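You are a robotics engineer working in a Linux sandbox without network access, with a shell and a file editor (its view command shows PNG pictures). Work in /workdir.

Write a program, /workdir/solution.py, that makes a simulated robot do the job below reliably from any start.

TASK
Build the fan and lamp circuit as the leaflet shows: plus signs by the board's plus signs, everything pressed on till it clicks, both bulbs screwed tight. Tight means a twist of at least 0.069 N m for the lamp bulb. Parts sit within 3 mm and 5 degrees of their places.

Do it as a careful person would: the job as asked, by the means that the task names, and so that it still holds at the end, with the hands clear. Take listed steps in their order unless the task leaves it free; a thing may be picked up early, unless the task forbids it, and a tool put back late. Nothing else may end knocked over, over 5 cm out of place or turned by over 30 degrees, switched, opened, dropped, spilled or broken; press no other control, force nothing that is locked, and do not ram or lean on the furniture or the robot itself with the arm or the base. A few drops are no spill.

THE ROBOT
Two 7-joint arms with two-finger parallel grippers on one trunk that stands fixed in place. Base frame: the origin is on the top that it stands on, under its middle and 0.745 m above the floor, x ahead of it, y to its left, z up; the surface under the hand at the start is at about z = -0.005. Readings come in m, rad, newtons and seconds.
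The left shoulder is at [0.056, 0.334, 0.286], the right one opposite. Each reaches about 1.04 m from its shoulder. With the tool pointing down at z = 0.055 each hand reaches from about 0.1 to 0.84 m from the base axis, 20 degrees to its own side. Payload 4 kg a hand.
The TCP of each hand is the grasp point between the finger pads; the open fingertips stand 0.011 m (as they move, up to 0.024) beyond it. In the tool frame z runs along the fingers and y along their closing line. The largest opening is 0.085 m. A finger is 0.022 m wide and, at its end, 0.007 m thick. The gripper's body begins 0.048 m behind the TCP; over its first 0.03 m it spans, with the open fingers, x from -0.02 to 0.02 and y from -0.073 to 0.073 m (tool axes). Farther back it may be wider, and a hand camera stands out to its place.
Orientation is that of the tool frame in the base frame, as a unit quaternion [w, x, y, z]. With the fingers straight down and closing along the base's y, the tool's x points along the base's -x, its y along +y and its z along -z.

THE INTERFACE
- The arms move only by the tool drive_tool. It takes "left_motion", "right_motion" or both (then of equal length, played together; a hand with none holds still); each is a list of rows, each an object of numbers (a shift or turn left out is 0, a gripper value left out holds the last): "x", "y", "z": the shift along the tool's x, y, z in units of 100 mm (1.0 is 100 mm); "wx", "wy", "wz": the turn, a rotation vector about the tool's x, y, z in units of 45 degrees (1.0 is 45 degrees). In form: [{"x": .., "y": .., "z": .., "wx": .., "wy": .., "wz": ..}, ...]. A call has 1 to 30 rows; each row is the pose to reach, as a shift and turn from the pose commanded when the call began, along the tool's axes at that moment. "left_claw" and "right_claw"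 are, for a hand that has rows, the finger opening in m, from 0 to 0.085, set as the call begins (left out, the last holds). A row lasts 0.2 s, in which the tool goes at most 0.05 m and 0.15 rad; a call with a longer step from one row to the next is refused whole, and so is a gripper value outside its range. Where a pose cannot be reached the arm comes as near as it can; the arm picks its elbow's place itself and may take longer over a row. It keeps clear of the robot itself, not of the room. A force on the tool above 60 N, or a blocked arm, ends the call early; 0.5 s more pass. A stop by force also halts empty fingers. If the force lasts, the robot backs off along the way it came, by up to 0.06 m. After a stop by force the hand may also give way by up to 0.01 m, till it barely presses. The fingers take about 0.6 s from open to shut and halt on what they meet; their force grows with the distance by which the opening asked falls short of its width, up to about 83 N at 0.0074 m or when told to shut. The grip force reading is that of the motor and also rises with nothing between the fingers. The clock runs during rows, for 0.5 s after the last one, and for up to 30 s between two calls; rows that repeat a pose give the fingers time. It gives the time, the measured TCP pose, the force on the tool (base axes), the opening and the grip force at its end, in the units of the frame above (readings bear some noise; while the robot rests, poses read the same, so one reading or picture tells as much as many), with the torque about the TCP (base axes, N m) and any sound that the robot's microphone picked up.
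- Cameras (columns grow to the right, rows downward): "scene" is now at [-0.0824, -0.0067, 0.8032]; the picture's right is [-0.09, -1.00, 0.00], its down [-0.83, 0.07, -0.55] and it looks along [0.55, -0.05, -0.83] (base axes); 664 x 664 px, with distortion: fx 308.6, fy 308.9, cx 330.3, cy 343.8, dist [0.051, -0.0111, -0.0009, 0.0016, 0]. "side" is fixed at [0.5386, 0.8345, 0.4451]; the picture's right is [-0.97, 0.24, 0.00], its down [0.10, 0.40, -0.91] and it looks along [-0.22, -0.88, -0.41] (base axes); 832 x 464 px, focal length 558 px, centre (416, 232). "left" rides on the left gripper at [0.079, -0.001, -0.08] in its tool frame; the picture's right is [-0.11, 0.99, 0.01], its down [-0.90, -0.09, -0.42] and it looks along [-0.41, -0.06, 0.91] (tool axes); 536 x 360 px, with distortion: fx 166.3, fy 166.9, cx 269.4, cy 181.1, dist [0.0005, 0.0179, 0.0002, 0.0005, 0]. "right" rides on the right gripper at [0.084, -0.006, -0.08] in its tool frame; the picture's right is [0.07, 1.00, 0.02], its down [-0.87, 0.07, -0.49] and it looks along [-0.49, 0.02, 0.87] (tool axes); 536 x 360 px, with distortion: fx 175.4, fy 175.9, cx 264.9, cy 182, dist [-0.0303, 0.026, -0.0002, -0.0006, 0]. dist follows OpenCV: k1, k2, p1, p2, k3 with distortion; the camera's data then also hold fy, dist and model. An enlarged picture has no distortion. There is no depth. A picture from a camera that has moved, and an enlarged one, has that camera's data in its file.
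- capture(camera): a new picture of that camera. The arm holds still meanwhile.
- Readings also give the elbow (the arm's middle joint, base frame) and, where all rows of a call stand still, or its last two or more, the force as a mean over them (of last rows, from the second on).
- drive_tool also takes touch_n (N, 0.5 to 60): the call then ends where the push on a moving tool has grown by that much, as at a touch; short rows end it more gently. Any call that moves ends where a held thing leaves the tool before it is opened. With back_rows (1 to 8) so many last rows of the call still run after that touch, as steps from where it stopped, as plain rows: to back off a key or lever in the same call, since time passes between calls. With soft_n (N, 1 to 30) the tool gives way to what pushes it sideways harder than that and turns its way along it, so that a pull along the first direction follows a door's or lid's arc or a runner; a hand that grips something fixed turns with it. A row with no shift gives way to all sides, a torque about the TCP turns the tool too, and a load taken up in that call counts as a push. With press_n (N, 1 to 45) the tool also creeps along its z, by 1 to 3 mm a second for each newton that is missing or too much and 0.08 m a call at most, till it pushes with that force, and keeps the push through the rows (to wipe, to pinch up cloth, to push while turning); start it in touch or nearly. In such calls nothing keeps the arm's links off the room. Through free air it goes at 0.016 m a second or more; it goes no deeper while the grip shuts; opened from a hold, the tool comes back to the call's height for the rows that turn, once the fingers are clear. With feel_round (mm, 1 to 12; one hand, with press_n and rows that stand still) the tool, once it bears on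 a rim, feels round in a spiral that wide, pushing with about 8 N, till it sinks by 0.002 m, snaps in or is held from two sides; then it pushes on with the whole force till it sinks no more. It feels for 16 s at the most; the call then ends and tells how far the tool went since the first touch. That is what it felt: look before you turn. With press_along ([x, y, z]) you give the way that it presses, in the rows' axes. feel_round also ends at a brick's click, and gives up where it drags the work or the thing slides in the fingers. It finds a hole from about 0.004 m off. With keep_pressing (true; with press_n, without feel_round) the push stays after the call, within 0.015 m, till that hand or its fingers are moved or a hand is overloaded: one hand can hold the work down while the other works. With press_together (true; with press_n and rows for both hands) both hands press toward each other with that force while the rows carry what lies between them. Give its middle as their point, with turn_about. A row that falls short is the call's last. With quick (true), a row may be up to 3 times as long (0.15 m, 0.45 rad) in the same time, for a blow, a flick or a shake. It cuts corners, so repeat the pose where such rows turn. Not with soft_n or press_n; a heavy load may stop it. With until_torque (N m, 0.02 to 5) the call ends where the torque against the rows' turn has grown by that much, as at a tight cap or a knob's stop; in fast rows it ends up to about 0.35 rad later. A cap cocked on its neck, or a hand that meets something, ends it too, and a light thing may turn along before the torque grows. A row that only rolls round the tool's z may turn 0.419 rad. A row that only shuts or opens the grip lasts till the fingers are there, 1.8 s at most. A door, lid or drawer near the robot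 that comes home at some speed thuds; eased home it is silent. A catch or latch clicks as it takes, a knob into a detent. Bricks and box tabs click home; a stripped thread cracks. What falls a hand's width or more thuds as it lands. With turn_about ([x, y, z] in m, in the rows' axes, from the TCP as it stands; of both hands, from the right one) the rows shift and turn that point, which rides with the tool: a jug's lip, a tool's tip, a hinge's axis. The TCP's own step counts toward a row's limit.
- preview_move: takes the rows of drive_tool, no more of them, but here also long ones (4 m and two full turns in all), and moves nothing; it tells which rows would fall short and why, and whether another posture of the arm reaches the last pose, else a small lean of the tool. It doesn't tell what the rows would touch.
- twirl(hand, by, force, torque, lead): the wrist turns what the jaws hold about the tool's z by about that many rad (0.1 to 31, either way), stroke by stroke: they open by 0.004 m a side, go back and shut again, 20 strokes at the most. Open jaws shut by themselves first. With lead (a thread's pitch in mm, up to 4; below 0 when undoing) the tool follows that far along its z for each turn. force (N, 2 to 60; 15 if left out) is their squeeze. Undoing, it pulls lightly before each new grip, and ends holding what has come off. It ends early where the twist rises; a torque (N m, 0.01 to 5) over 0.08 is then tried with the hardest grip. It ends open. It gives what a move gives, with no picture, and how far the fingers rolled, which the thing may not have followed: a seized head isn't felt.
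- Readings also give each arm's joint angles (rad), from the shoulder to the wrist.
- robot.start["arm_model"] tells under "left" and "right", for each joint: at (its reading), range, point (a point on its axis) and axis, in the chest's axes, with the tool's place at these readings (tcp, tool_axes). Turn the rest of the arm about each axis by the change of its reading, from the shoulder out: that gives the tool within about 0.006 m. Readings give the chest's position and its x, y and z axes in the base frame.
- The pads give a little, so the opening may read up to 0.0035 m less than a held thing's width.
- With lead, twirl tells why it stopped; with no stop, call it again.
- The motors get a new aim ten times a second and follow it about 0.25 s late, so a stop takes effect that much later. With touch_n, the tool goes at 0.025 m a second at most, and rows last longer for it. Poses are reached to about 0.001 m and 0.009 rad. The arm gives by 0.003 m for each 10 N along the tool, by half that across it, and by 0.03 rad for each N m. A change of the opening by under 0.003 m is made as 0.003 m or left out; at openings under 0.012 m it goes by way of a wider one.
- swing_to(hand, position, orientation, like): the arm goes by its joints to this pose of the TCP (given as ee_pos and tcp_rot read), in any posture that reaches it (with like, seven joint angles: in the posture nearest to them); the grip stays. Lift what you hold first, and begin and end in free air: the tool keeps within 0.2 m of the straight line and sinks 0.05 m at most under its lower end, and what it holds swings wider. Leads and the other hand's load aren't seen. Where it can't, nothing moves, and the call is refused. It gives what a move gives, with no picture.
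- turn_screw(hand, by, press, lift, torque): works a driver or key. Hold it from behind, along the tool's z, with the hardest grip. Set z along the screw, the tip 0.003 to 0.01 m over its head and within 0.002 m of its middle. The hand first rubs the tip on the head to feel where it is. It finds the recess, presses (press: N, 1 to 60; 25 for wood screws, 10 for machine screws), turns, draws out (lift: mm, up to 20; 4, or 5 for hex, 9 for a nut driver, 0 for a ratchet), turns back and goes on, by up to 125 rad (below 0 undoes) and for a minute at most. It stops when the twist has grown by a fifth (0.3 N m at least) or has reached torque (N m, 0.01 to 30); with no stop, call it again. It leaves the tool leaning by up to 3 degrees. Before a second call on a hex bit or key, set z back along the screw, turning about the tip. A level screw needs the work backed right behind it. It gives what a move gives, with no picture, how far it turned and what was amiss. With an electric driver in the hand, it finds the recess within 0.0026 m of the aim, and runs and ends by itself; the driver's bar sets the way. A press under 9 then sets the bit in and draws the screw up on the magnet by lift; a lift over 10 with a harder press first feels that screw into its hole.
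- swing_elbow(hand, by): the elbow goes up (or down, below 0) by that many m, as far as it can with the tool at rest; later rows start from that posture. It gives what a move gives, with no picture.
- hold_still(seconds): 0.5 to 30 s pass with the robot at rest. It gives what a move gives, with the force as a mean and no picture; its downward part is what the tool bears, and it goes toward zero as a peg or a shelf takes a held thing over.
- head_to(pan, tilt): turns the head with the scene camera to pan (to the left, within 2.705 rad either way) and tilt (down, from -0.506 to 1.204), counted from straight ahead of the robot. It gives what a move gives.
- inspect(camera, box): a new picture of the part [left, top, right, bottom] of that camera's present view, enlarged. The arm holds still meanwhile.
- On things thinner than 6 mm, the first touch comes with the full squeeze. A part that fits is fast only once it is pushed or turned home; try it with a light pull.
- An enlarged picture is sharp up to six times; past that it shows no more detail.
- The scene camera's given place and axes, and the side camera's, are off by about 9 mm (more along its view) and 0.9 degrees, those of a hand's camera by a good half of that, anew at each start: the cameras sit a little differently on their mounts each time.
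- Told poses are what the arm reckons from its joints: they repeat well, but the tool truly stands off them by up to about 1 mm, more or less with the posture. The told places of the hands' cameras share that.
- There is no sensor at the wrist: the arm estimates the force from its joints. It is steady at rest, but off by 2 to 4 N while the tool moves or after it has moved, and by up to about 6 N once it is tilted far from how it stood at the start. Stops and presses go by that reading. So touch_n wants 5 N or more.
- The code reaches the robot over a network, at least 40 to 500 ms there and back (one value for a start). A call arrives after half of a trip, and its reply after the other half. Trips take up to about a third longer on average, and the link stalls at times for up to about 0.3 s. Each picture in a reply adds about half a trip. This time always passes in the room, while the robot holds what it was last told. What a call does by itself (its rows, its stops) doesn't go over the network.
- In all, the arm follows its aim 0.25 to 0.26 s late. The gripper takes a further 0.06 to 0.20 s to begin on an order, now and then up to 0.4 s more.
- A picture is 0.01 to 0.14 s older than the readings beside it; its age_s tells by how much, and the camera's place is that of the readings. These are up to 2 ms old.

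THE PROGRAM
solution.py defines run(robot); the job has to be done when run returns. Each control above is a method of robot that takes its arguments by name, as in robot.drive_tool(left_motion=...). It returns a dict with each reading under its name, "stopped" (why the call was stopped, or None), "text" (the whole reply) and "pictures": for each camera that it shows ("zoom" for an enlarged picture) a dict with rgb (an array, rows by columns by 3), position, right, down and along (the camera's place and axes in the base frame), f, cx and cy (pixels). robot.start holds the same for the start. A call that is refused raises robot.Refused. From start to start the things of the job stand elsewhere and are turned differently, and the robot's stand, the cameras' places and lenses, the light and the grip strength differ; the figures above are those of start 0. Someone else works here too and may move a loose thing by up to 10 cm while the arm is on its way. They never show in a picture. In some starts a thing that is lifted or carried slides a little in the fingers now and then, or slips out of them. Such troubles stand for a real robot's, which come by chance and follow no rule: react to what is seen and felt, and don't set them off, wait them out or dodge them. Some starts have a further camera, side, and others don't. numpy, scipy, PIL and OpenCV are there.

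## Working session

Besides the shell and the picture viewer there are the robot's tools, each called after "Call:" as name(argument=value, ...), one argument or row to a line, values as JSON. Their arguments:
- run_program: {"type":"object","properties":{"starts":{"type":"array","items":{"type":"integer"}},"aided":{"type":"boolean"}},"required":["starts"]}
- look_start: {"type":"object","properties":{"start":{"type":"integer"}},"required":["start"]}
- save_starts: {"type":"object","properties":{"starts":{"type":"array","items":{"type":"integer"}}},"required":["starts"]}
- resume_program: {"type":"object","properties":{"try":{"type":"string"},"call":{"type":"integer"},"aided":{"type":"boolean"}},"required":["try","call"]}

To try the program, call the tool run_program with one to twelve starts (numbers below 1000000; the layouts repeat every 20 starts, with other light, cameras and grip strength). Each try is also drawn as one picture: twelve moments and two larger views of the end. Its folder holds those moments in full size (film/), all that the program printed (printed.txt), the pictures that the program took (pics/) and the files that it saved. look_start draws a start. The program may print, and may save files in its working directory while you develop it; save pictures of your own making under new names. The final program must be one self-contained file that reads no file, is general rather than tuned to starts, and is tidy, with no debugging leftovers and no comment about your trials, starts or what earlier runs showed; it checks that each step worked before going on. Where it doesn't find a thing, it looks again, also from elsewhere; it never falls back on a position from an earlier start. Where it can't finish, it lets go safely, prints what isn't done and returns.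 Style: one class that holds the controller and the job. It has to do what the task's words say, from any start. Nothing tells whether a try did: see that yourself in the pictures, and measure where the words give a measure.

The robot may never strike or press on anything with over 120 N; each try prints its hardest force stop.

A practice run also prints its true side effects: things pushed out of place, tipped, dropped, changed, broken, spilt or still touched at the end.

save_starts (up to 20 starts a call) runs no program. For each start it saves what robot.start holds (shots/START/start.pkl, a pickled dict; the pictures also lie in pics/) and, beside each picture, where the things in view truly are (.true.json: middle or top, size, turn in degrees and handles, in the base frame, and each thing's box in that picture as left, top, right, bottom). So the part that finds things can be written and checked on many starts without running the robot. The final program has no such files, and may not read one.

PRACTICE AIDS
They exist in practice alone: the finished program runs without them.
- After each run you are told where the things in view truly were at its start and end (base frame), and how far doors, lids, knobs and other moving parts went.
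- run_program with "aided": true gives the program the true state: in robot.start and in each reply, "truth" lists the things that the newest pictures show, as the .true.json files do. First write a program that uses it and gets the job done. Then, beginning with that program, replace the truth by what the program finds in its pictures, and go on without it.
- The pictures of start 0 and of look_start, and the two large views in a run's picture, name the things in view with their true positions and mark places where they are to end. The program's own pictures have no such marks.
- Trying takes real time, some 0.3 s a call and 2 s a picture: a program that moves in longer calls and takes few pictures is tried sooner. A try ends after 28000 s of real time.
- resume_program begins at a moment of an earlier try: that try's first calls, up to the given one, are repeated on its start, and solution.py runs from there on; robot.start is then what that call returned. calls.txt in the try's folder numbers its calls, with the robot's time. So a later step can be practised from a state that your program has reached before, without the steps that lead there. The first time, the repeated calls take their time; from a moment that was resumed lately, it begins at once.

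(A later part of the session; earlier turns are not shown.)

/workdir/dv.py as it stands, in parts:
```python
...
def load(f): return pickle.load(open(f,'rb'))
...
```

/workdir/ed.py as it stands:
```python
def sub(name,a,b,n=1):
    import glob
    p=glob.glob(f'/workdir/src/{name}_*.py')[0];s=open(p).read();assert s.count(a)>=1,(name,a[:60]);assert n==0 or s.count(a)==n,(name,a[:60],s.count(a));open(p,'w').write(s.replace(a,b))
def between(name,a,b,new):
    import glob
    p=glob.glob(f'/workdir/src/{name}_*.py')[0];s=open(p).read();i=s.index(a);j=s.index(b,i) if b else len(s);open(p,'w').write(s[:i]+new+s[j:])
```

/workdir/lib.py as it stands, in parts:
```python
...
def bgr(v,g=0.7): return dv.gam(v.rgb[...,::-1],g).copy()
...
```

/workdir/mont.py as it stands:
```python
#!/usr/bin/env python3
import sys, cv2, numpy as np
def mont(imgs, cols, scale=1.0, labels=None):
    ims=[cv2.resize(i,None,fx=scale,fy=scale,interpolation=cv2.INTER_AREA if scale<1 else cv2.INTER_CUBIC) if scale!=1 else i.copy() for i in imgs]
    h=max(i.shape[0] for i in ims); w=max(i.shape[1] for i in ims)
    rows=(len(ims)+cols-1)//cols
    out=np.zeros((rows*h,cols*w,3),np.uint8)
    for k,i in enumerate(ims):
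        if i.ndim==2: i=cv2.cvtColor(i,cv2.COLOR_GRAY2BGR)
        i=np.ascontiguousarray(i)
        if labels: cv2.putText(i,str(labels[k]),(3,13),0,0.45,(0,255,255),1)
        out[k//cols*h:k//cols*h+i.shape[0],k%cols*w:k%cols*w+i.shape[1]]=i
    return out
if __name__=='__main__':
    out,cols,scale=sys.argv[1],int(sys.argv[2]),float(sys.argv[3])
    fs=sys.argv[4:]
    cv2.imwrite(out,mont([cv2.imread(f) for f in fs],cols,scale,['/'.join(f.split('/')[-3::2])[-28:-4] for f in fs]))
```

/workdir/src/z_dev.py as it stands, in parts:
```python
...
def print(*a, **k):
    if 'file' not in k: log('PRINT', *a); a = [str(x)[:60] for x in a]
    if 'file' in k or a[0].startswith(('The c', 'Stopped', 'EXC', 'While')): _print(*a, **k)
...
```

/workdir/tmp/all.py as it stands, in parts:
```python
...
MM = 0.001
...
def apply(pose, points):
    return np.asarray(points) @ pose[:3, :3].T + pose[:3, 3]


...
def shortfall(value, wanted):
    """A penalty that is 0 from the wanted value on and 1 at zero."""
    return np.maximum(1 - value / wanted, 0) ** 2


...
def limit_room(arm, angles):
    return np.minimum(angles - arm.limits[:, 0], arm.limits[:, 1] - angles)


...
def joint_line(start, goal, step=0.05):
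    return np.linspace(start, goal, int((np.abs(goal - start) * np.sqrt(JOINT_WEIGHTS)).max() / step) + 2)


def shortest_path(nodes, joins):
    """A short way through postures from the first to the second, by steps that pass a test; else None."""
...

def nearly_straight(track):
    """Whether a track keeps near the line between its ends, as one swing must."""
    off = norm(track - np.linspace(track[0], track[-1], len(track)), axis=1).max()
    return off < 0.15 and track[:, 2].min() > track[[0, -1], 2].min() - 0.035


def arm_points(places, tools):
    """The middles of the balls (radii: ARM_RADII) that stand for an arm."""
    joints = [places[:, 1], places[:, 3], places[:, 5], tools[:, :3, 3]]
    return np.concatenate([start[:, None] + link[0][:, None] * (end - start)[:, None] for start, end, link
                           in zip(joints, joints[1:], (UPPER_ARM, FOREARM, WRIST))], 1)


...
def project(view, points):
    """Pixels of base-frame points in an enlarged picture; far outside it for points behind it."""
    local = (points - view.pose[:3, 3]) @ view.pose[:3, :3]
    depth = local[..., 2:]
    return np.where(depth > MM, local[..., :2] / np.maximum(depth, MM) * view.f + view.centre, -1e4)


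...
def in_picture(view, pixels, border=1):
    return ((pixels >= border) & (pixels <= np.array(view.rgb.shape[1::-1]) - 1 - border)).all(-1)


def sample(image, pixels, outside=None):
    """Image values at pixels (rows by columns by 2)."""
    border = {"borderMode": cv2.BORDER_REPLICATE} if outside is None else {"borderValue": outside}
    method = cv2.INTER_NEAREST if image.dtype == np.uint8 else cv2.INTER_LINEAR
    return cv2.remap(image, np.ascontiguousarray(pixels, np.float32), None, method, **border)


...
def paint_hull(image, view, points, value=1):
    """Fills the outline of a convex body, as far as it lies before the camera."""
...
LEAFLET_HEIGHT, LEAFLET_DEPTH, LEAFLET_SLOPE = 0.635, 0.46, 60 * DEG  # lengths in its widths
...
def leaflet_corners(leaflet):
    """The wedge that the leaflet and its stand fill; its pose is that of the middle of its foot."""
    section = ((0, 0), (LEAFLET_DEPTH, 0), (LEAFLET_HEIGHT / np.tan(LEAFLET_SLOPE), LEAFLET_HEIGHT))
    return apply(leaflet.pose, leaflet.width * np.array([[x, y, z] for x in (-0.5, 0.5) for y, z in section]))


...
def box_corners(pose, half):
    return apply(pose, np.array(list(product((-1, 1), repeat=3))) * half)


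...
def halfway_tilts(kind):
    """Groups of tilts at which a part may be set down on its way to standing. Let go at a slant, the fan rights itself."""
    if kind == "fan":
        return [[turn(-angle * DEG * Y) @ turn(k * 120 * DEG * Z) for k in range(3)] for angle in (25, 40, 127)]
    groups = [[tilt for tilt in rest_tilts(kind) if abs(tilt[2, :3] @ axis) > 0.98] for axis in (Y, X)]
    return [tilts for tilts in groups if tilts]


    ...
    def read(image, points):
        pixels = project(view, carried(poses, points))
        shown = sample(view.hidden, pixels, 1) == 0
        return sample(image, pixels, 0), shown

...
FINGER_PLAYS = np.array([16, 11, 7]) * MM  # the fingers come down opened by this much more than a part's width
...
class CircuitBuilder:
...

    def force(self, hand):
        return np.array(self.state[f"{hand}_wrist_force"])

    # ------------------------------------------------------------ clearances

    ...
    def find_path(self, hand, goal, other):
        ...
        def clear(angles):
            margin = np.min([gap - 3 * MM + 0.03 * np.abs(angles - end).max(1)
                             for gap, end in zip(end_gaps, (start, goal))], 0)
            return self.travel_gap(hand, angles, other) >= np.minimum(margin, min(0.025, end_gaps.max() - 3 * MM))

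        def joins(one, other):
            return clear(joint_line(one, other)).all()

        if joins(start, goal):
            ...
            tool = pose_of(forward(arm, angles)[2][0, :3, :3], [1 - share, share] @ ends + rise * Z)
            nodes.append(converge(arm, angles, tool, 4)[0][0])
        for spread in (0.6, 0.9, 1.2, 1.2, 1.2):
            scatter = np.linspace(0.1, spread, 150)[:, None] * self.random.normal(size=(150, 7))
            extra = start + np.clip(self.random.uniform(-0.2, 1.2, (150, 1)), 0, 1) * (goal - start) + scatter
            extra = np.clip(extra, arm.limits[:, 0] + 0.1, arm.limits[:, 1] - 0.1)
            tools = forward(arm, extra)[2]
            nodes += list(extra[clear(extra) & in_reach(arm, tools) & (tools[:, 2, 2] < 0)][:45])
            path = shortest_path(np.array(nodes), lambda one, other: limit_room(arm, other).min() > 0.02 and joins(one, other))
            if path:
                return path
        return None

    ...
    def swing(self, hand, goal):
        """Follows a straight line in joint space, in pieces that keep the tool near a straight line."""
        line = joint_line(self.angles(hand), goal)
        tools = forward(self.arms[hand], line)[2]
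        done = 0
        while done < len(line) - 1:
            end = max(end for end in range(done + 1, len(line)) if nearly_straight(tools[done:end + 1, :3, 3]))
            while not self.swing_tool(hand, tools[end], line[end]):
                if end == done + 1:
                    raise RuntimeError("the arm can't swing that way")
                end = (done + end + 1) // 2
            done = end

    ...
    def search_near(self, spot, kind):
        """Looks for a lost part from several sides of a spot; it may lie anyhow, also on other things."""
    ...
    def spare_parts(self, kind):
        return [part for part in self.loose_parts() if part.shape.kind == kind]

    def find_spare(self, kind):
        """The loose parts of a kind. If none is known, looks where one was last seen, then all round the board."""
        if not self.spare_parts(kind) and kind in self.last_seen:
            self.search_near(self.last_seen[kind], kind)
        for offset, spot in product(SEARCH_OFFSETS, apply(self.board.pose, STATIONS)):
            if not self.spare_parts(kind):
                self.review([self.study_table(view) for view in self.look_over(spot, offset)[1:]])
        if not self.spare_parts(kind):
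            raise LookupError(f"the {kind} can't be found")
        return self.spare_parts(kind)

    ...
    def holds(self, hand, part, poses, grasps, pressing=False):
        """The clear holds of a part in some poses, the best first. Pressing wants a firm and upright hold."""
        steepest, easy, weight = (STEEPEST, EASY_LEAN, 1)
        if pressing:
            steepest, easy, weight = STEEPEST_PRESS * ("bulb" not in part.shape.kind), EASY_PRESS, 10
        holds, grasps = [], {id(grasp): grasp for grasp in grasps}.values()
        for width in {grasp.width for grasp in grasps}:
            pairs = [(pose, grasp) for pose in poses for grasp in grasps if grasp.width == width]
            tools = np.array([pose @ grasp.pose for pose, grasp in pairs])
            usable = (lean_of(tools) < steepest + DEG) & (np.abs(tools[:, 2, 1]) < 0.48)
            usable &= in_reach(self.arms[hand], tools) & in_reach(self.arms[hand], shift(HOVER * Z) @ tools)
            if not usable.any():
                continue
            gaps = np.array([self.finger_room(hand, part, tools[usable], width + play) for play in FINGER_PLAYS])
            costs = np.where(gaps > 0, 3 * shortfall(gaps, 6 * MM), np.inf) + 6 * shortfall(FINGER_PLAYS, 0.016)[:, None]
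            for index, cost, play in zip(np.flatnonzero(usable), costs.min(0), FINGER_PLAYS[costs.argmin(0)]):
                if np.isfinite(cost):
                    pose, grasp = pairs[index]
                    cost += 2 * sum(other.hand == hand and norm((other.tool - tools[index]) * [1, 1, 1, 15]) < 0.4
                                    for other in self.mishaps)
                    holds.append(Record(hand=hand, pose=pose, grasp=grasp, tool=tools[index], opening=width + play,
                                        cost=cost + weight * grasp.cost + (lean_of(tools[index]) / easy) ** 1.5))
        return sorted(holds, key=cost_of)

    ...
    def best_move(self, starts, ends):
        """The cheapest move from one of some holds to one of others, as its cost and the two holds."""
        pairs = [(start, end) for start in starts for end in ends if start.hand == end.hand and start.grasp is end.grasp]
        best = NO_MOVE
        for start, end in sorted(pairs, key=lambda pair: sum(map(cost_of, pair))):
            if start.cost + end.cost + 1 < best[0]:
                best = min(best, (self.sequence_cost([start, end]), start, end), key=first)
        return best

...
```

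```bash
cd /workdir && sed -n 76,260p src/b_board.py; cat src/c_room.py; awk 'length>120 {print FILENAME": "FNR": "length}' src/[a-y]_*.py
```

```text
    before, top, after = (profiles[rows, at + step] for step in (-1, 0, 1))
    inner = (top >= before) & (top >= after)
    return at + inner * (after - before) / np.maximum(4 * top - 2 * (before + after), 1e-9), top * inner


# ---------------------------------------------------------------- the board
# Millimetres of a kit at scale 1, as in the leaflet's view from above: x right, y away.

BOARD_HALF = np.array([149.0, 102.5])
BOARD_THICKNESS = 14.3
BOARD_LUGS = (171, 11, 3.5)  # half sizes of a box round the two lugs that hold it to the table
BOARD_LEVEL = 10 * MM  # about where its face is when the robot stands on the same top
STUD_SPACING, STUD_HEIGHT = 32.0, 7.0
POWER, RED, GREEN, MOTOR, BUZZER, RAIL, PAIR = -111.5, -45.5, 8.5, 66.5, 120.5, 76.0, 29.0
SLOTS = {
    "middle bridge": (-16.5, RAIL, 0), "corner bridge": (92.5, RAIL, 0), "near bridge": (38.4, -RAIL, 0),
    "fuse": (-77.6, RAIL, 0), "diode": (-77.6, -RAIL, 0),
    "left resistor": (RED, -PAIR, 90), "right resistor": (GREEN, -PAIR, 90),
    "buzzer": (BUZZER, PAIR, 90), "capacitor": (BUZZER, -PAIR, 90),
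    "left lamp": (RED, PAIR, 90), "right lamp": (GREEN, PAIR, 90),
    "motor": (MOTOR, 0.0, 90), "power pack": (POWER, 0.0, 90),
}
TRACKS = [((POWER, y), (BUZZER, y)) for y in (-RAIL, RAIL)]
TRACKS += [((x, -RAIL), (x, RAIL)) for x in (POWER, RED, GREEN, MOTOR, BUZZER)]
TRACK_WIDTH, OUTLINE_WIDTH, OUTLINE_HALF = 3.0, 0.6, (23.7, 9.7)
# For the left camera, in metres on the board: its place, the x it aims at, its side of the gripper.
CALIBRATION_VIEWS = (
    ((-0.22, -0.06, 0.26), 0.06, -X), ((-0.03, -0.1, 0.4), -0.25, -Y), ((-0.08, -0.05, 0.25), 0.14, -Y),
    ((0.2, -0.04, 0.28), -0.06, X), ((0.05, 0.03, 0.3), -0.17, Y), ((-0.02, -0.02, 0.3), -0.08, -X))


def slot_frame(name, scale=1.0):
    """A slot's pose on the board; its x runs along the studs, toward the plus sign if it has one."""
    x, y, angle = SLOTS[name]
    return shift([x * scale, y * scale, 0]) @ turn(angle * DEG * Z)


@lru_cache(None)
def board_marks():
    """Points on the copper tracks and slot outlines, their normals and the lines' widths."""
    lines = [(np.r_[start, 0], np.r_[end, 0], TRACK_WIDTH) for start, end in TRACKS]
    corners = np.array([[1, 1, 0], [-1, 1, 0], [-1, -1, 0], [1, -1, 0], [1, 1, 0]]) * [*OUTLINE_HALF, 0]
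    for name in SLOTS:
        outline = apply(slot_frame(name), corners)
        lines += [(start, end, OUTLINE_WIDTH) for start, end in zip(outline, outline[1:])]
    marks = []
    for start, end, width in lines:
        along = unit(end - start)
        for point in np.linspace(start + 3 * along, end - 3 * along, int(norm(end - start) / 3)):
            in_slot = any((np.abs(apply(inv(slot_frame(name)), point)) < [26, 5, 1]).all() for name in SLOTS)
            tracks = sum(norm(point[:2] - np.clip(point[:2], *track)) < 5 for track in TRACKS)
            if (tracks == 1 and not in_slot) if width == TRACK_WIDTH else tracks == 0:
                marks.append(np.r_[point, np.cross(Z, along), width])
    marks = np.array(marks)
    return marks[:, :3], marks[:, 3:6], marks[:, 6]


def board_corners(board, margin=0.0):
    signs = np.array([[1, 1], [-1, 1], [-1, -1], [1, -1]])
    return apply(board.pose, np.c_[signs * (BOARD_HALF * board.scale + margin), np.zeros(4)])


def spot_board(view):
    """The best match for the board's frame and tracks in a picture, and its quality."""
    cell = 3 * MM
    grid = level_grid((-0.05, -0.75), (0.75, 0.75), BOARD_LEVEL, cell)
    pixels = project(view, grid)
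    seen = (sample(view.hidden, pixels, 1) == 0).astype(np.float32)
    blue = sample(cv2.GaussianBlur(log_colours(view)[..., 2], (0, 0), 0.7), pixels)
    lines = np.minimum(cv2.morphologyEx(blue, cv2.MORPH_BLACKHAT, np.ones((5, 5))), 0.3) * seen
    lines = cv2.GaussianBlur(lines, (0, 0), 1)
    points, _, widths = board_marks()
    best = (0.0, None)
    for angle, scale in product(np.arange(-45, 46, 2) * DEG, np.arange(0.88, 1.13, 0.035) * MM):
        board = Record(pose=turn((angle - np.pi / 2) * Z), scale=scale)
        corners = board_corners(board)[:, 1::-1] / cell
        middle = np.ceil(corners.max(0)).astype(int) + 2
        pattern = np.zeros(2 * middle[::-1] + 1, np.float32)
        cv2.polylines(pattern, [np.round(corners + middle).astype(np.int32)], True, 1.0)
        tracks = apply(board.pose, points[widths == TRACK_WIDTH] * scale)[:, :2] / cell + middle[::-1]
        pattern[tuple(np.round(tracks).astype(int).T)] = 1
        pattern = cv2.GaussianBlur(pattern, (0, 0), 1)
        pattern = (pattern - pattern.mean()) / pattern.std() / pattern.size
        spread = cv2.blur(lines**2, pattern.shape[::-1]) - cv2.blur(lines, pattern.shape[::-1]) ** 2
        _, quality, _, at = cv2.minMaxLoc(cv2.filter2D(lines, -1, pattern) / np.sqrt(spread + 5e-4))
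        if quality > best[0]:
            board.pose[:3, 3] = grid[at[1], at[0]]
            best = (quality, board)
    return best


def find_marks(view, board, reach, outlines):
    """Pixels at which the board's lines are seen within reach of where they are expected."""
    points, normals, widths = board_marks()
    darkness = -log_colours(view)[..., 2]
    step = 0.2
    found, pixels = [], []
    for width in (TRACK_WIDTH, OUTLINE_WIDTH)[:1 + outlines]:
        chosen = np.flatnonzero(widths == width)
        flank = int((width / 2 + 1.2) / step)
        half = int(reach / MM / step) + flank
        across = points[chosen, None] + normals[chosen, None] * step * np.arange(-half, half + 1)[:, None]
        along = np.cross(normals[chosen], Z)[:, None]
        strips = [project(view, apply(board.pose, (across + side * along) * board.scale)) for side in (-1, 0, 1)]
        profile = np.mean([sample(darkness, strip) for strip in strips], 0)
        core = ndimage.gaussian_filter1d(profile, max(width / 3, 0.3) / step)
        rim = ndimage.gaussian_filter1d(profile, 0.3 / step)
        before, after = rim[:, :-2 * flank], rim[:, 2 * flank:]
        at, height = peaks(core[:, flank:-flank] - (before + after) / 2)
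        lopsided = np.abs(before - after)[np.arange(len(at)), np.round(at).astype(int)]
        good = (height > (0.08 if width == TRACK_WIDTH else 0.025)) & (lopsided < 0.7 * height)
        good &= ~sample(view.hidden, strips[1], 1).any(1)
        seen = points[chosen] + normals[chosen] * step * (at + flank - half)[:, None]
        found.append(chosen[good])
        pixels.append(project(view, apply(board.pose, seen[good] * board.scale)))
    return np.concatenate(found), np.vstack(pixels)


def fit_board(view, board, reaches, level=False):
    """The board's pose as one picture shows it, the marks that bear it out, and their share of those in view."""
    points, normals, widths = board_marks()
    pose = board.pose
    for reach in np.multiply(reaches, MM):
        found, pixels = find_marks(view, Record(pose=pose, scale=board.scale), reach, reach < 3 * MM)
        if len(found) < 15:
            continue
        way, axes = rays(view, pixels), np.eye(6)[[0, 1, 5, 2, 3, 4]]
        axes = axes[:3 if reach > 12 * MM else 4 if level or reach > 6 * MM else 6]

        def misses(step):
            back = inv(pose @ nudge(step @ axes))
            eye, local = apply(back, view.pose[:3, 3]), way @ back[:3, :3].T
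            hits = eye - local * eye[2] / local[:, 2:]
            return np.r_[((hits - points[found] * board.scale) * normals[found]).sum(1) / MM, 5 * step]

        fit = least_squares(misses, np.zeros(len(axes)), loss="soft_l1", f_scale=reach / MM / 8, x_scale=0.01)
        fit = least_squares(misses, fit.x, loss="cauchy", f_scale=reach / MM / 8, x_scale=0.01)
        pose = pose @ nudge(fit.x @ axes)
        found = found[np.abs(fit.fun[:len(found)]) < 0.3 * reach / MM]
    sought = points[(widths == TRACK_WIDTH) | (reaches[-1] < 3)]
    in_view = (sample(view.hidden, project(view, apply(pose, sought * board.scale))[None], 1) == 0).sum()
    both_ways = np.abs(normals[found]).sum(0)[:2].min() >= 10
    return Record(pose=pose, points=points[found], share=both_ways * len(found) / max(in_view, 1))


def level_board(view, board):
    """The same sight of the board, with its scale chosen to bring it to the expected height."""
    eye, place = view.pose[:3, 3], board.pose[:3, 3]
    factor = (eye[2] - BOARD_LEVEL) / (eye[2] - place[2])
    return Record(pose=pose_of(board.pose[:3, :3], eye + factor * (place - eye)), scale=board.scale * factor)


def sight_board(view, board):
    """The board's marks and their directions in the camera's frame; None unless they are well seen."""
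    fit = fit_board(view, board, (22, 14, 9, 5, 2.5, 1.2))
    if fit.share < 0.6 or len(fit.points) < 200:
        return None
    points = fit.points[::5]
    return Record(hand=view.hand, tool=view.tool, points=points,
                  rays=unit(apply(inv(view.pose) @ fit.pose, points * board.scale)))


def calibrate(sightings, board, mounts):
    """The board's pose and scale and the cameras' mounts that best explain views of the board."""
    def unpack(step):
        pose = board.pose @ shift(step[:3]) @ turn(step[3] * Z)
        moved = {hand: mounts[hand] @ nudge(part) for hand, part in zip(HANDS, step[5:].reshape(2, 6))}
        return Record(pose=pose, scale=board.scale * (1 + step[4])), moved

    def misses(step):
        guess, moved = unpack(step)
        rows = [step[5:] / np.tile(np.repeat([6 * MM, 0.7 * DEG], 3), 2)]
        for seen in sightings:
            camera = seen.tool @ moved[seen.hand]
            way = seen.rays @ camera[:3, :3].T
            offset = apply(guess.pose, seen.points * guess.scale) - camera[:3, 3]
            across = (np.eye(3) - way[:, :, None] * way[:, None]).reshape(-1, 3)
            miss = (offset - way * (offset * way).sum(1, keepdims=True)).ravel()
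            # The tool stands a little off its told place, differently in each view.
            weight, play = 1 / (0.04 * MM * np.sqrt(len(way))), 1 / (0.4 * MM)
            slack = np.linalg.solve(across.T @ across + (play / weight) ** 2 * np.eye(3), across.T @ miss)
            rows += [(miss - across @ slack) * weight, slack * play]
        return np.concatenate(rows)

    return unpack(least_squares(misses, np.zeros(17), x_scale=0.01).x)


# ---------------------------------------------------------------- the room

CHROMA = np.array([[0.707, -0.707, 0.0], [0.408, 0.408, -0.816]], np.float32).T  # reddish, yellowish
LEAFLET_HEIGHT, LEAFLET_DEPTH, LEAFLET_SLOPE = 0.635, 0.46, 60 * DEG  # lengths in its widths
TALL_THINGS, FAR_SIDE = 0.3, 0.45  # till the room is known, things this high may stand from this x on
BASE_PLATE = np.array([0.058, 0.058, 0.006])  # half sizes of the plate under each arm
NEAR_EDGE = -0.1  # no part lies behind this x
MAP_LOW, MAP_HIGH, MAP_CELL = np.array([0.08, -1.0]), np.array([0.85, 0.9]), 5 * MM
MAP_LEVELS = 40


def seen_colours(view, points):
    pixels = project(view, points)[None]
    return sample(log_colours(view), pixels)[sample(view.hidden, pixels, 1) == 0]


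def read_palette(views, board):
    """The log colours of the board's face and of the wooden top, as one camera shows them."""
    points = level_grid((-0.3, -0.22), (0.3, 0.1), 0, 6 * MM).reshape(-1, 3)
    beyond = (np.abs(points[:, :2]) - BOARD_HALF * board.scale).max(1)
    face, wood = (np.median(np.vstack([seen_colours(view, apply(board.pose, points[chosen])) for view in views]), 0)
                  for chosen in (beyond < -0.02, beyond > 0.02))
    return Record(face=face, wood=wood)


def warmth(view):
    """For each pixel 1 where it is as warm in colour as the wood, -1 where it is grey, 0 if hidden."""
    axis = CHROMA @ ((view.palette.wood - view.palette.face) @ CHROMA)
    share = (cv2.GaussianBlur(log_colours(view), (0, 0), 1) - view.palette.face) @ (axis / (axis @ axis))
    return (np.clip(3 * (share - 0.45), -1, 1) * (view.hidden == 0)).astype(np.float32)


def find_walls(views, board, table):
    """The far and side edges of the wooden top, each as an outward normal and an offset."""
    cell = 0.01
    grid = level_grid((0.05, -1.3), (1.1, 1.3), table, cell)
    votes = np.array([sample(warmth(view), project(view, grid), 0) for view in views])
    wood = cv2.morphologyEx((votes.max(0) > 0.6).astype(np.uint8), cv2.MORPH_OPEN, np.ones((3, 3))) > 0
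    grey = ~wood & (votes.min(0) < -0.6)

    def edge(angle):
        normal = np.array([np.cos(angle), np.sin(angle), 0])
        bins = board.pose[:3, 3] @ normal + np.arange(0.22, 1.3, cell)
        inner, outer = (np.convolve(np.histogram(grid[mask] @ normal, bins)[0], np.ones(4), "valid")
                        for mask in (wood, grey))
        length = np.minimum(inner[:-4] - 3 * inner[4:], outer[4:]) * cell / 4
        return max(length.max(), 0), normal, bins[length.argmax() + 4] - cell / 2

    options = [[edge(angle + side * np.pi / 2) for side in (-1, 0, 1)] for angle in np.arange(-30, 30.5, 1) * DEG]
    best = max(options, key=lambda edges: sum(length**2 for length, _, _ in edges))
    return [(normal, offset) for length, normal, offset in best if length > 0.15]


def leaflet_corners(leaflet):
    """The wedge that the leaflet and its stand fill; its pose is that of the middle of its foot."""
    section = ((0, 0), (LEAFLET_DEPTH, 0), (LEAFLET_HEIGHT / np.tan(LEAFLET_SLOPE), LEAFLET_HEIGHT))
    return apply(leaflet.pose, leaflet.width * np.array([[x, y, z] for x in (-0.5, 0.5) for y, z in section]))


def find_leaflet(views, board, table):
    """The pose and width at which the foot and the lower sides of the leaflet part paper from wood."""
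    up = np.array([0, np.cos(LEAFLET_SLOPE), np.sin(LEAFLET_SLOPE)])
    edges = [(x * X, -up) for x in np.linspace(-0.48, 0.48, 15)]
    edges += [(x * X + rise * up, 2 * x * X) for x in (-0.5, 0.5) for rise in np.linspace(0.03, 0.2, 6)]
    points, outward = np.array(edges).transpose(1, 0, 2)
    images = [warmth(view) for view in views]
    for view, image in zip(views, images):
        paint_hull(image, view, board_corners(board, 8 * MM), 0)
    pose, width = shift((table - board.pose[2, 3]) * Z) @ board.pose @ shift(0.2 * Y), 435 * board.scale
    for step, count, band in ((0.014, 10, 0.018), (0.005, 5, 0.008), (0.002, 4, 0.004)):
        steps = np.arange(-count, count + 1) * step
        poses = np.array([pose @ shift([x, y, 0]) @ turn(3 * angle * Z) for x, y, angle in product(steps, repeat=3)])
        widths = width + 2 * steps[np.abs(steps) < 0.026]
        score = np.array([sum(
            side * sample(image, project(view, carried(poses, points * width + side * band * outward)), 0).sum(1)
            for view, image in zip(views, images) for side in (-1, 1)) for width in widths])
        pose, width = poses[score.max(0).argmax()], widths[score.max(1).argmax()]
    return Record(pose=pose, width=width)


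def leaflet_gap(leaflet, points):
    local = (points - leaflet.pose[:3, 3]) @ leaflet.pose[:3, :3] / leaflet.width
    section = np.max([local[..., 2] * np.cos(LEAFLET_SLOPE) - local[..., 1] * np.sin(LEAFLET_SLOPE),
                      local[..., 1] - LEAFLET_DEPTH, local[..., 2] - LEAFLET_HEIGHT], 0)
    aside = np.abs(local[..., 0]) - 0.5
    return leaflet.width * np.where((section > 0) & (aside > 0), np.hypot(section, aside), np.maximum(section, aside))


def room_gap(room, points):
    """Distance from the walls, the leaflet and the things that don't belong to the kit."""
    if room.leaflet is None:
        return np.maximum(points[..., 2] - room.table - TALL_THINGS, FAR_SIDE - points[..., 0])
    gap = leaflet_gap(room.leaflet, points)
    for normal, offset in room.walls:
        gap = np.minimum(gap, offset - points @ normal)
    if room.clutter is None:
        return np.minimum(gap, points[..., 2] - room.table - TALL_THINGS / 2)
    cells = np.round((points - np.r_[MAP_LOW, room.table]) / MAP_CELL).astype(int)
    inside = np.clip(cells, 0, np.array(room.clutter.shape) - 1)
    above = np.maximum(cells - inside, 0)[..., 2] * MAP_CELL
    return np.minimum(gap, np.hypot(room.clutter[inside[..., 0], inside[..., 1], inside[..., 2]], above))


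def box_corners(pose, half):
    return apply(pose, np.array(list(product((-1, 1), repeat=3))) * half)


def mask_room(view, room):
    """Hides all in a picture but the wooden top and the loose things on it."""
    paint_hull(view.hidden, view, (leaflet_corners(room.leaflet)[:, None] + box_corners(np.eye(4), 4 * MM)).reshape(-1, 3))
    for pose, half in room.boxes:
        paint_hull(view.hidden, view, box_corners(pose, half + 2 * MM))
    height, width = view.hidden.shape
    points = on_level(view, np.dstack(np.meshgrid(np.arange(0, width, 4), np.arange(0, height, 4))), room.table)
    beyond = np.max([points @ normal - offset for normal, offset in [(-X, -NEAR_EDGE), *room.walls]], 0) > -0.01
    view.hidden |= cv2.resize(beyond.astype(np.uint8), (width, height), interpolation=cv2.INTER_NEAREST)
    return view
src/c_room.py: 112: 123
src/d_parts.py: 132: 123
src/m_control.py: 151: 127
src/o_plan.py: 38: 121
src/o_plan.py: 64: 121
```

```bash
cd /workdir && cat > tmp/e.py <<'E'
import sys; sys.path.insert(0,'/workdir')
from ed import *
sub('m','''    def force(self, hand):
        return np.array(self.state[f"{hand}_wrist_force"])

''','')
sub('m','''        def joins(one, other):
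            return clear(joint_line(one, other)).all()
''','''        def joins(here, there):
            return limit_room(arm, there).min() > 0.02 and clear(joint_line(here, there)).all()
''')
sub('m','''shortest_path(np.array(nodes), lambda one, other: limit_room(arm, other).min() > 0.02 and joins(one, other))''','''shortest_path(np.array(nodes), joins)''')
sub('m','''"""Follows a straight line in joint space, in pieces that keep the tool near a straight line."""''','''"""Follows a straight line in joint space, in pieces that the arm takes without a detour."""''')
sub('m','''            end = max(end for end in range(done + 1, len(line)) if nearly_straight(tools[done:end + 1, :3, 3]))
''','''            end = max(end for end in range(done + 1, len(line)) if one_swing(line[done:end + 1], tools[done:end + 1]))
''')
between('a','def nearly_straight','def arm_points','''def one_swing(line, tools):
    """Whether postures stay well within half a turn, and their tool poses near the line between their ends."""
    track = tools[:, :3, 3]
    off = norm(track - np.linspace(track[0], track[-1], len(track)), axis=1).max()
    turned = Rotation.from_matrix(tools[:, :3, :3] @ tools[0, :3, :3].T).magnitude().max()
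    sunk = track[[0, -1], 2].min() - track[:, 2].min()
    return max(turned, np.ptp(line, axis=0).max()) < 2 and off < 0.15 and sunk < 0.035


''')
sub('c','''    paint_hull(view.hidden, view, (leaflet_corners(room.leaflet)[:, None] + box_corners(np.eye(4), 4 * MM)).reshape(-1, 3))
''','''    corners = leaflet_corners(room.leaflet)[:, None] + box_corners(np.eye(4), 4 * MM)
    paint_hull(view.hidden, view, corners.reshape(-1, 3))
''')
sub('d','''"""Groups of tilts at which a part may be set down on its way to standing. Let go at a slant, the fan rights itself."""''','''"""Groups of tilts at which a part may be set down on its way to standing. From a slant, the fan rights itself."""''')
sub('o','''            costs = np.where(gaps > 0, 3 * shortfall(gaps, 6 * MM), np.inf) + 6 * shortfall(FINGER_PLAYS, 0.016)[:, None]
''','''            costs = np.where(gaps > 0, 3 * shortfall(gaps, 6 * MM), np.inf)
            costs += 6 * shortfall(FINGER_PLAYS, FINGER_PLAYS[0])[:, None]
''')
sub('o','''        pairs = [(start, end) for start in starts for end in ends if start.hand == end.hand and start.grasp is end.grasp]
''','''        pairs = [(start, end) for start, end in product(starts, ends)
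                 if start.hand == end.hand and start.grasp is end.grasp]
''')
sub('n','''        """The loose parts of a kind. If none is known, looks where one was last seen, then all round the board."""
        if not self.spare_parts(kind) and kind in self.last_seen:
            self.search_near(self.last_seen[kind], kind)
''','''        """The loose parts of a kind. If none is known, looks where one was last seen, on the board and round it."""
        if kind in self.last_seen:
            for spot in (self.last_seen[kind], *apply(self.board.pose, [-0.08 * X, 0.08 * X])):
                if not self.spare_parts(kind):
                    self.search_near(spot, kind)
''')
E
python3 tmp/e.py && cat src/[a-y]_*.py > tmp/final.py && python3 -m pyflakes tmp/final.py; awk 'length>120' tmp/final.py; python3 - <<'E'
import re
s=open('/workdir/tmp/final.py').read()
names=set(re.findall(r'def (\w+)',s))|set(re.findall(r'\b([A-Z][A-Z_]{2,})\b',s))
print([n for n in names if len(re.findall(r'\b'+n+r'\b',s))<2])
E
cat > t39.py <<'E'
from lib import *
ims=[]
for d in sorted(glob.glob('runs/020_*')+glob.glob('runs/022_*')):
    sights,over,room=pickle.load(open(d+'/big.pkl','rb'))
    L=room.leaflet;up=np.array([0,np.cos(LEAFLET_SLOPE),np.sin(LEAFLET_SLOPE)])
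    u,w=np.meshgrid(np.linspace(-.5,.5,300),np.linspace(.73,0,210))
    P=apply(L.pose,L.width*(u[...,None]*X+w[...,None]*up))
    best=None
    for v in [s.view for s in sights]+over:
        px=project(v,P[::30,::30]);ins=in_picture(v,px).mean()
        a=cv2.contourArea(np.float32(px[[0,0,-1,-1],[0,-1,-1,0]]))
        sc=(ins>0.93)*a
        if best is None or sc>best[0]: best=(sc,v)
    ims.append(sample(bgr(best[1]),project(best[1],P)))
cv2.imwrite('tmp/a.png',np.vstack([np.hstack(ims[i:i+5]) for i in range(0,20,5)]))
E
python3 t39.py
```

```text
['INTER_LINEAR', 'MORPH_BLACKHAT', 'CC_STAT_AREA', 'BORDER_REPLICATE', '__init__', 'TCP']
python3.13: No module named pyflakes
```

View /workdir/tmp/a.png

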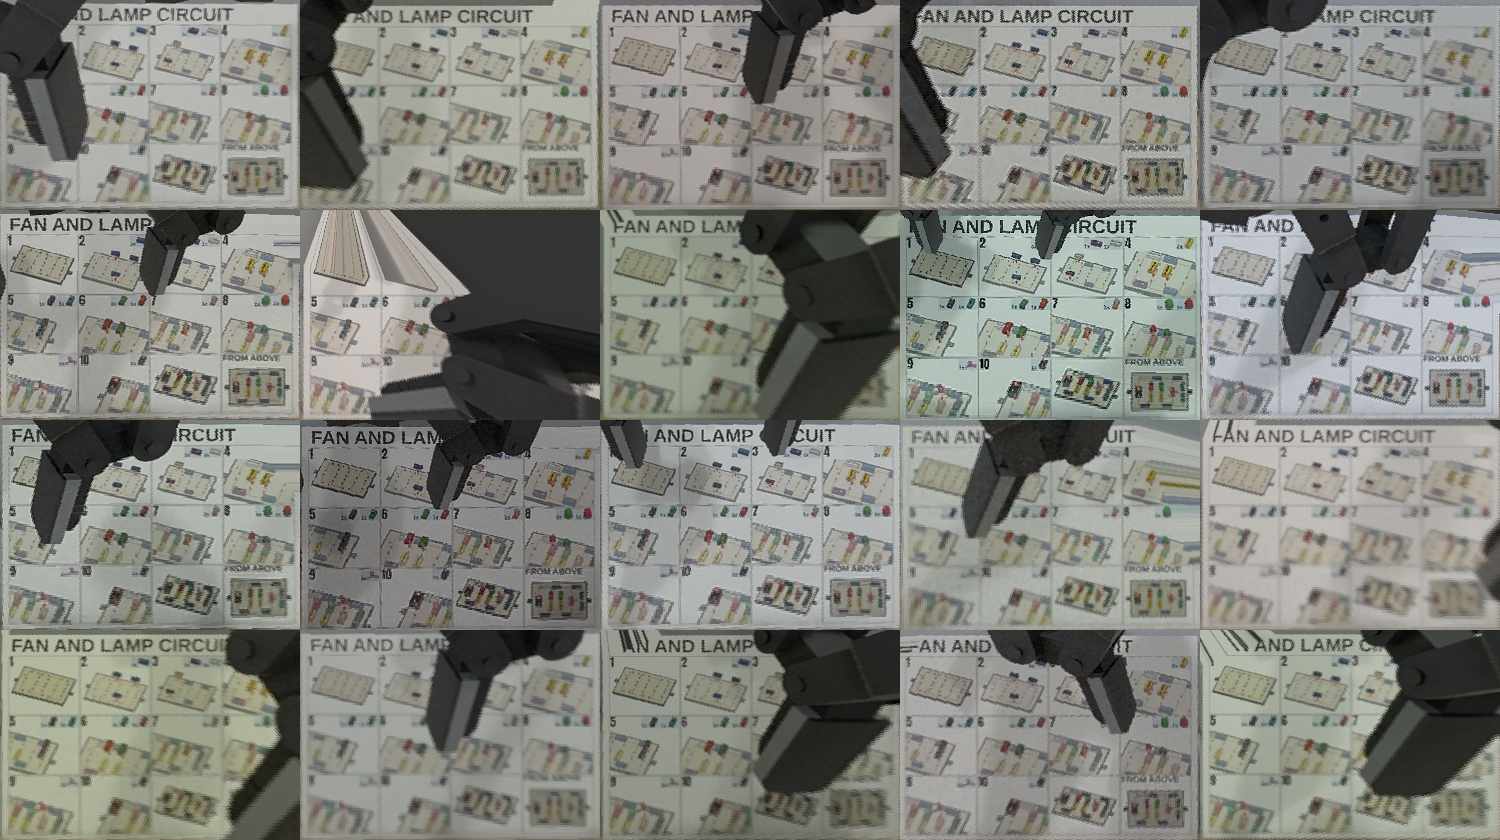

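```bash
cd /workdir && cat src/*.py > solution.py && cp -r src src_026 && python3 -c "import solution" && echo ok
```

```text
ok
```

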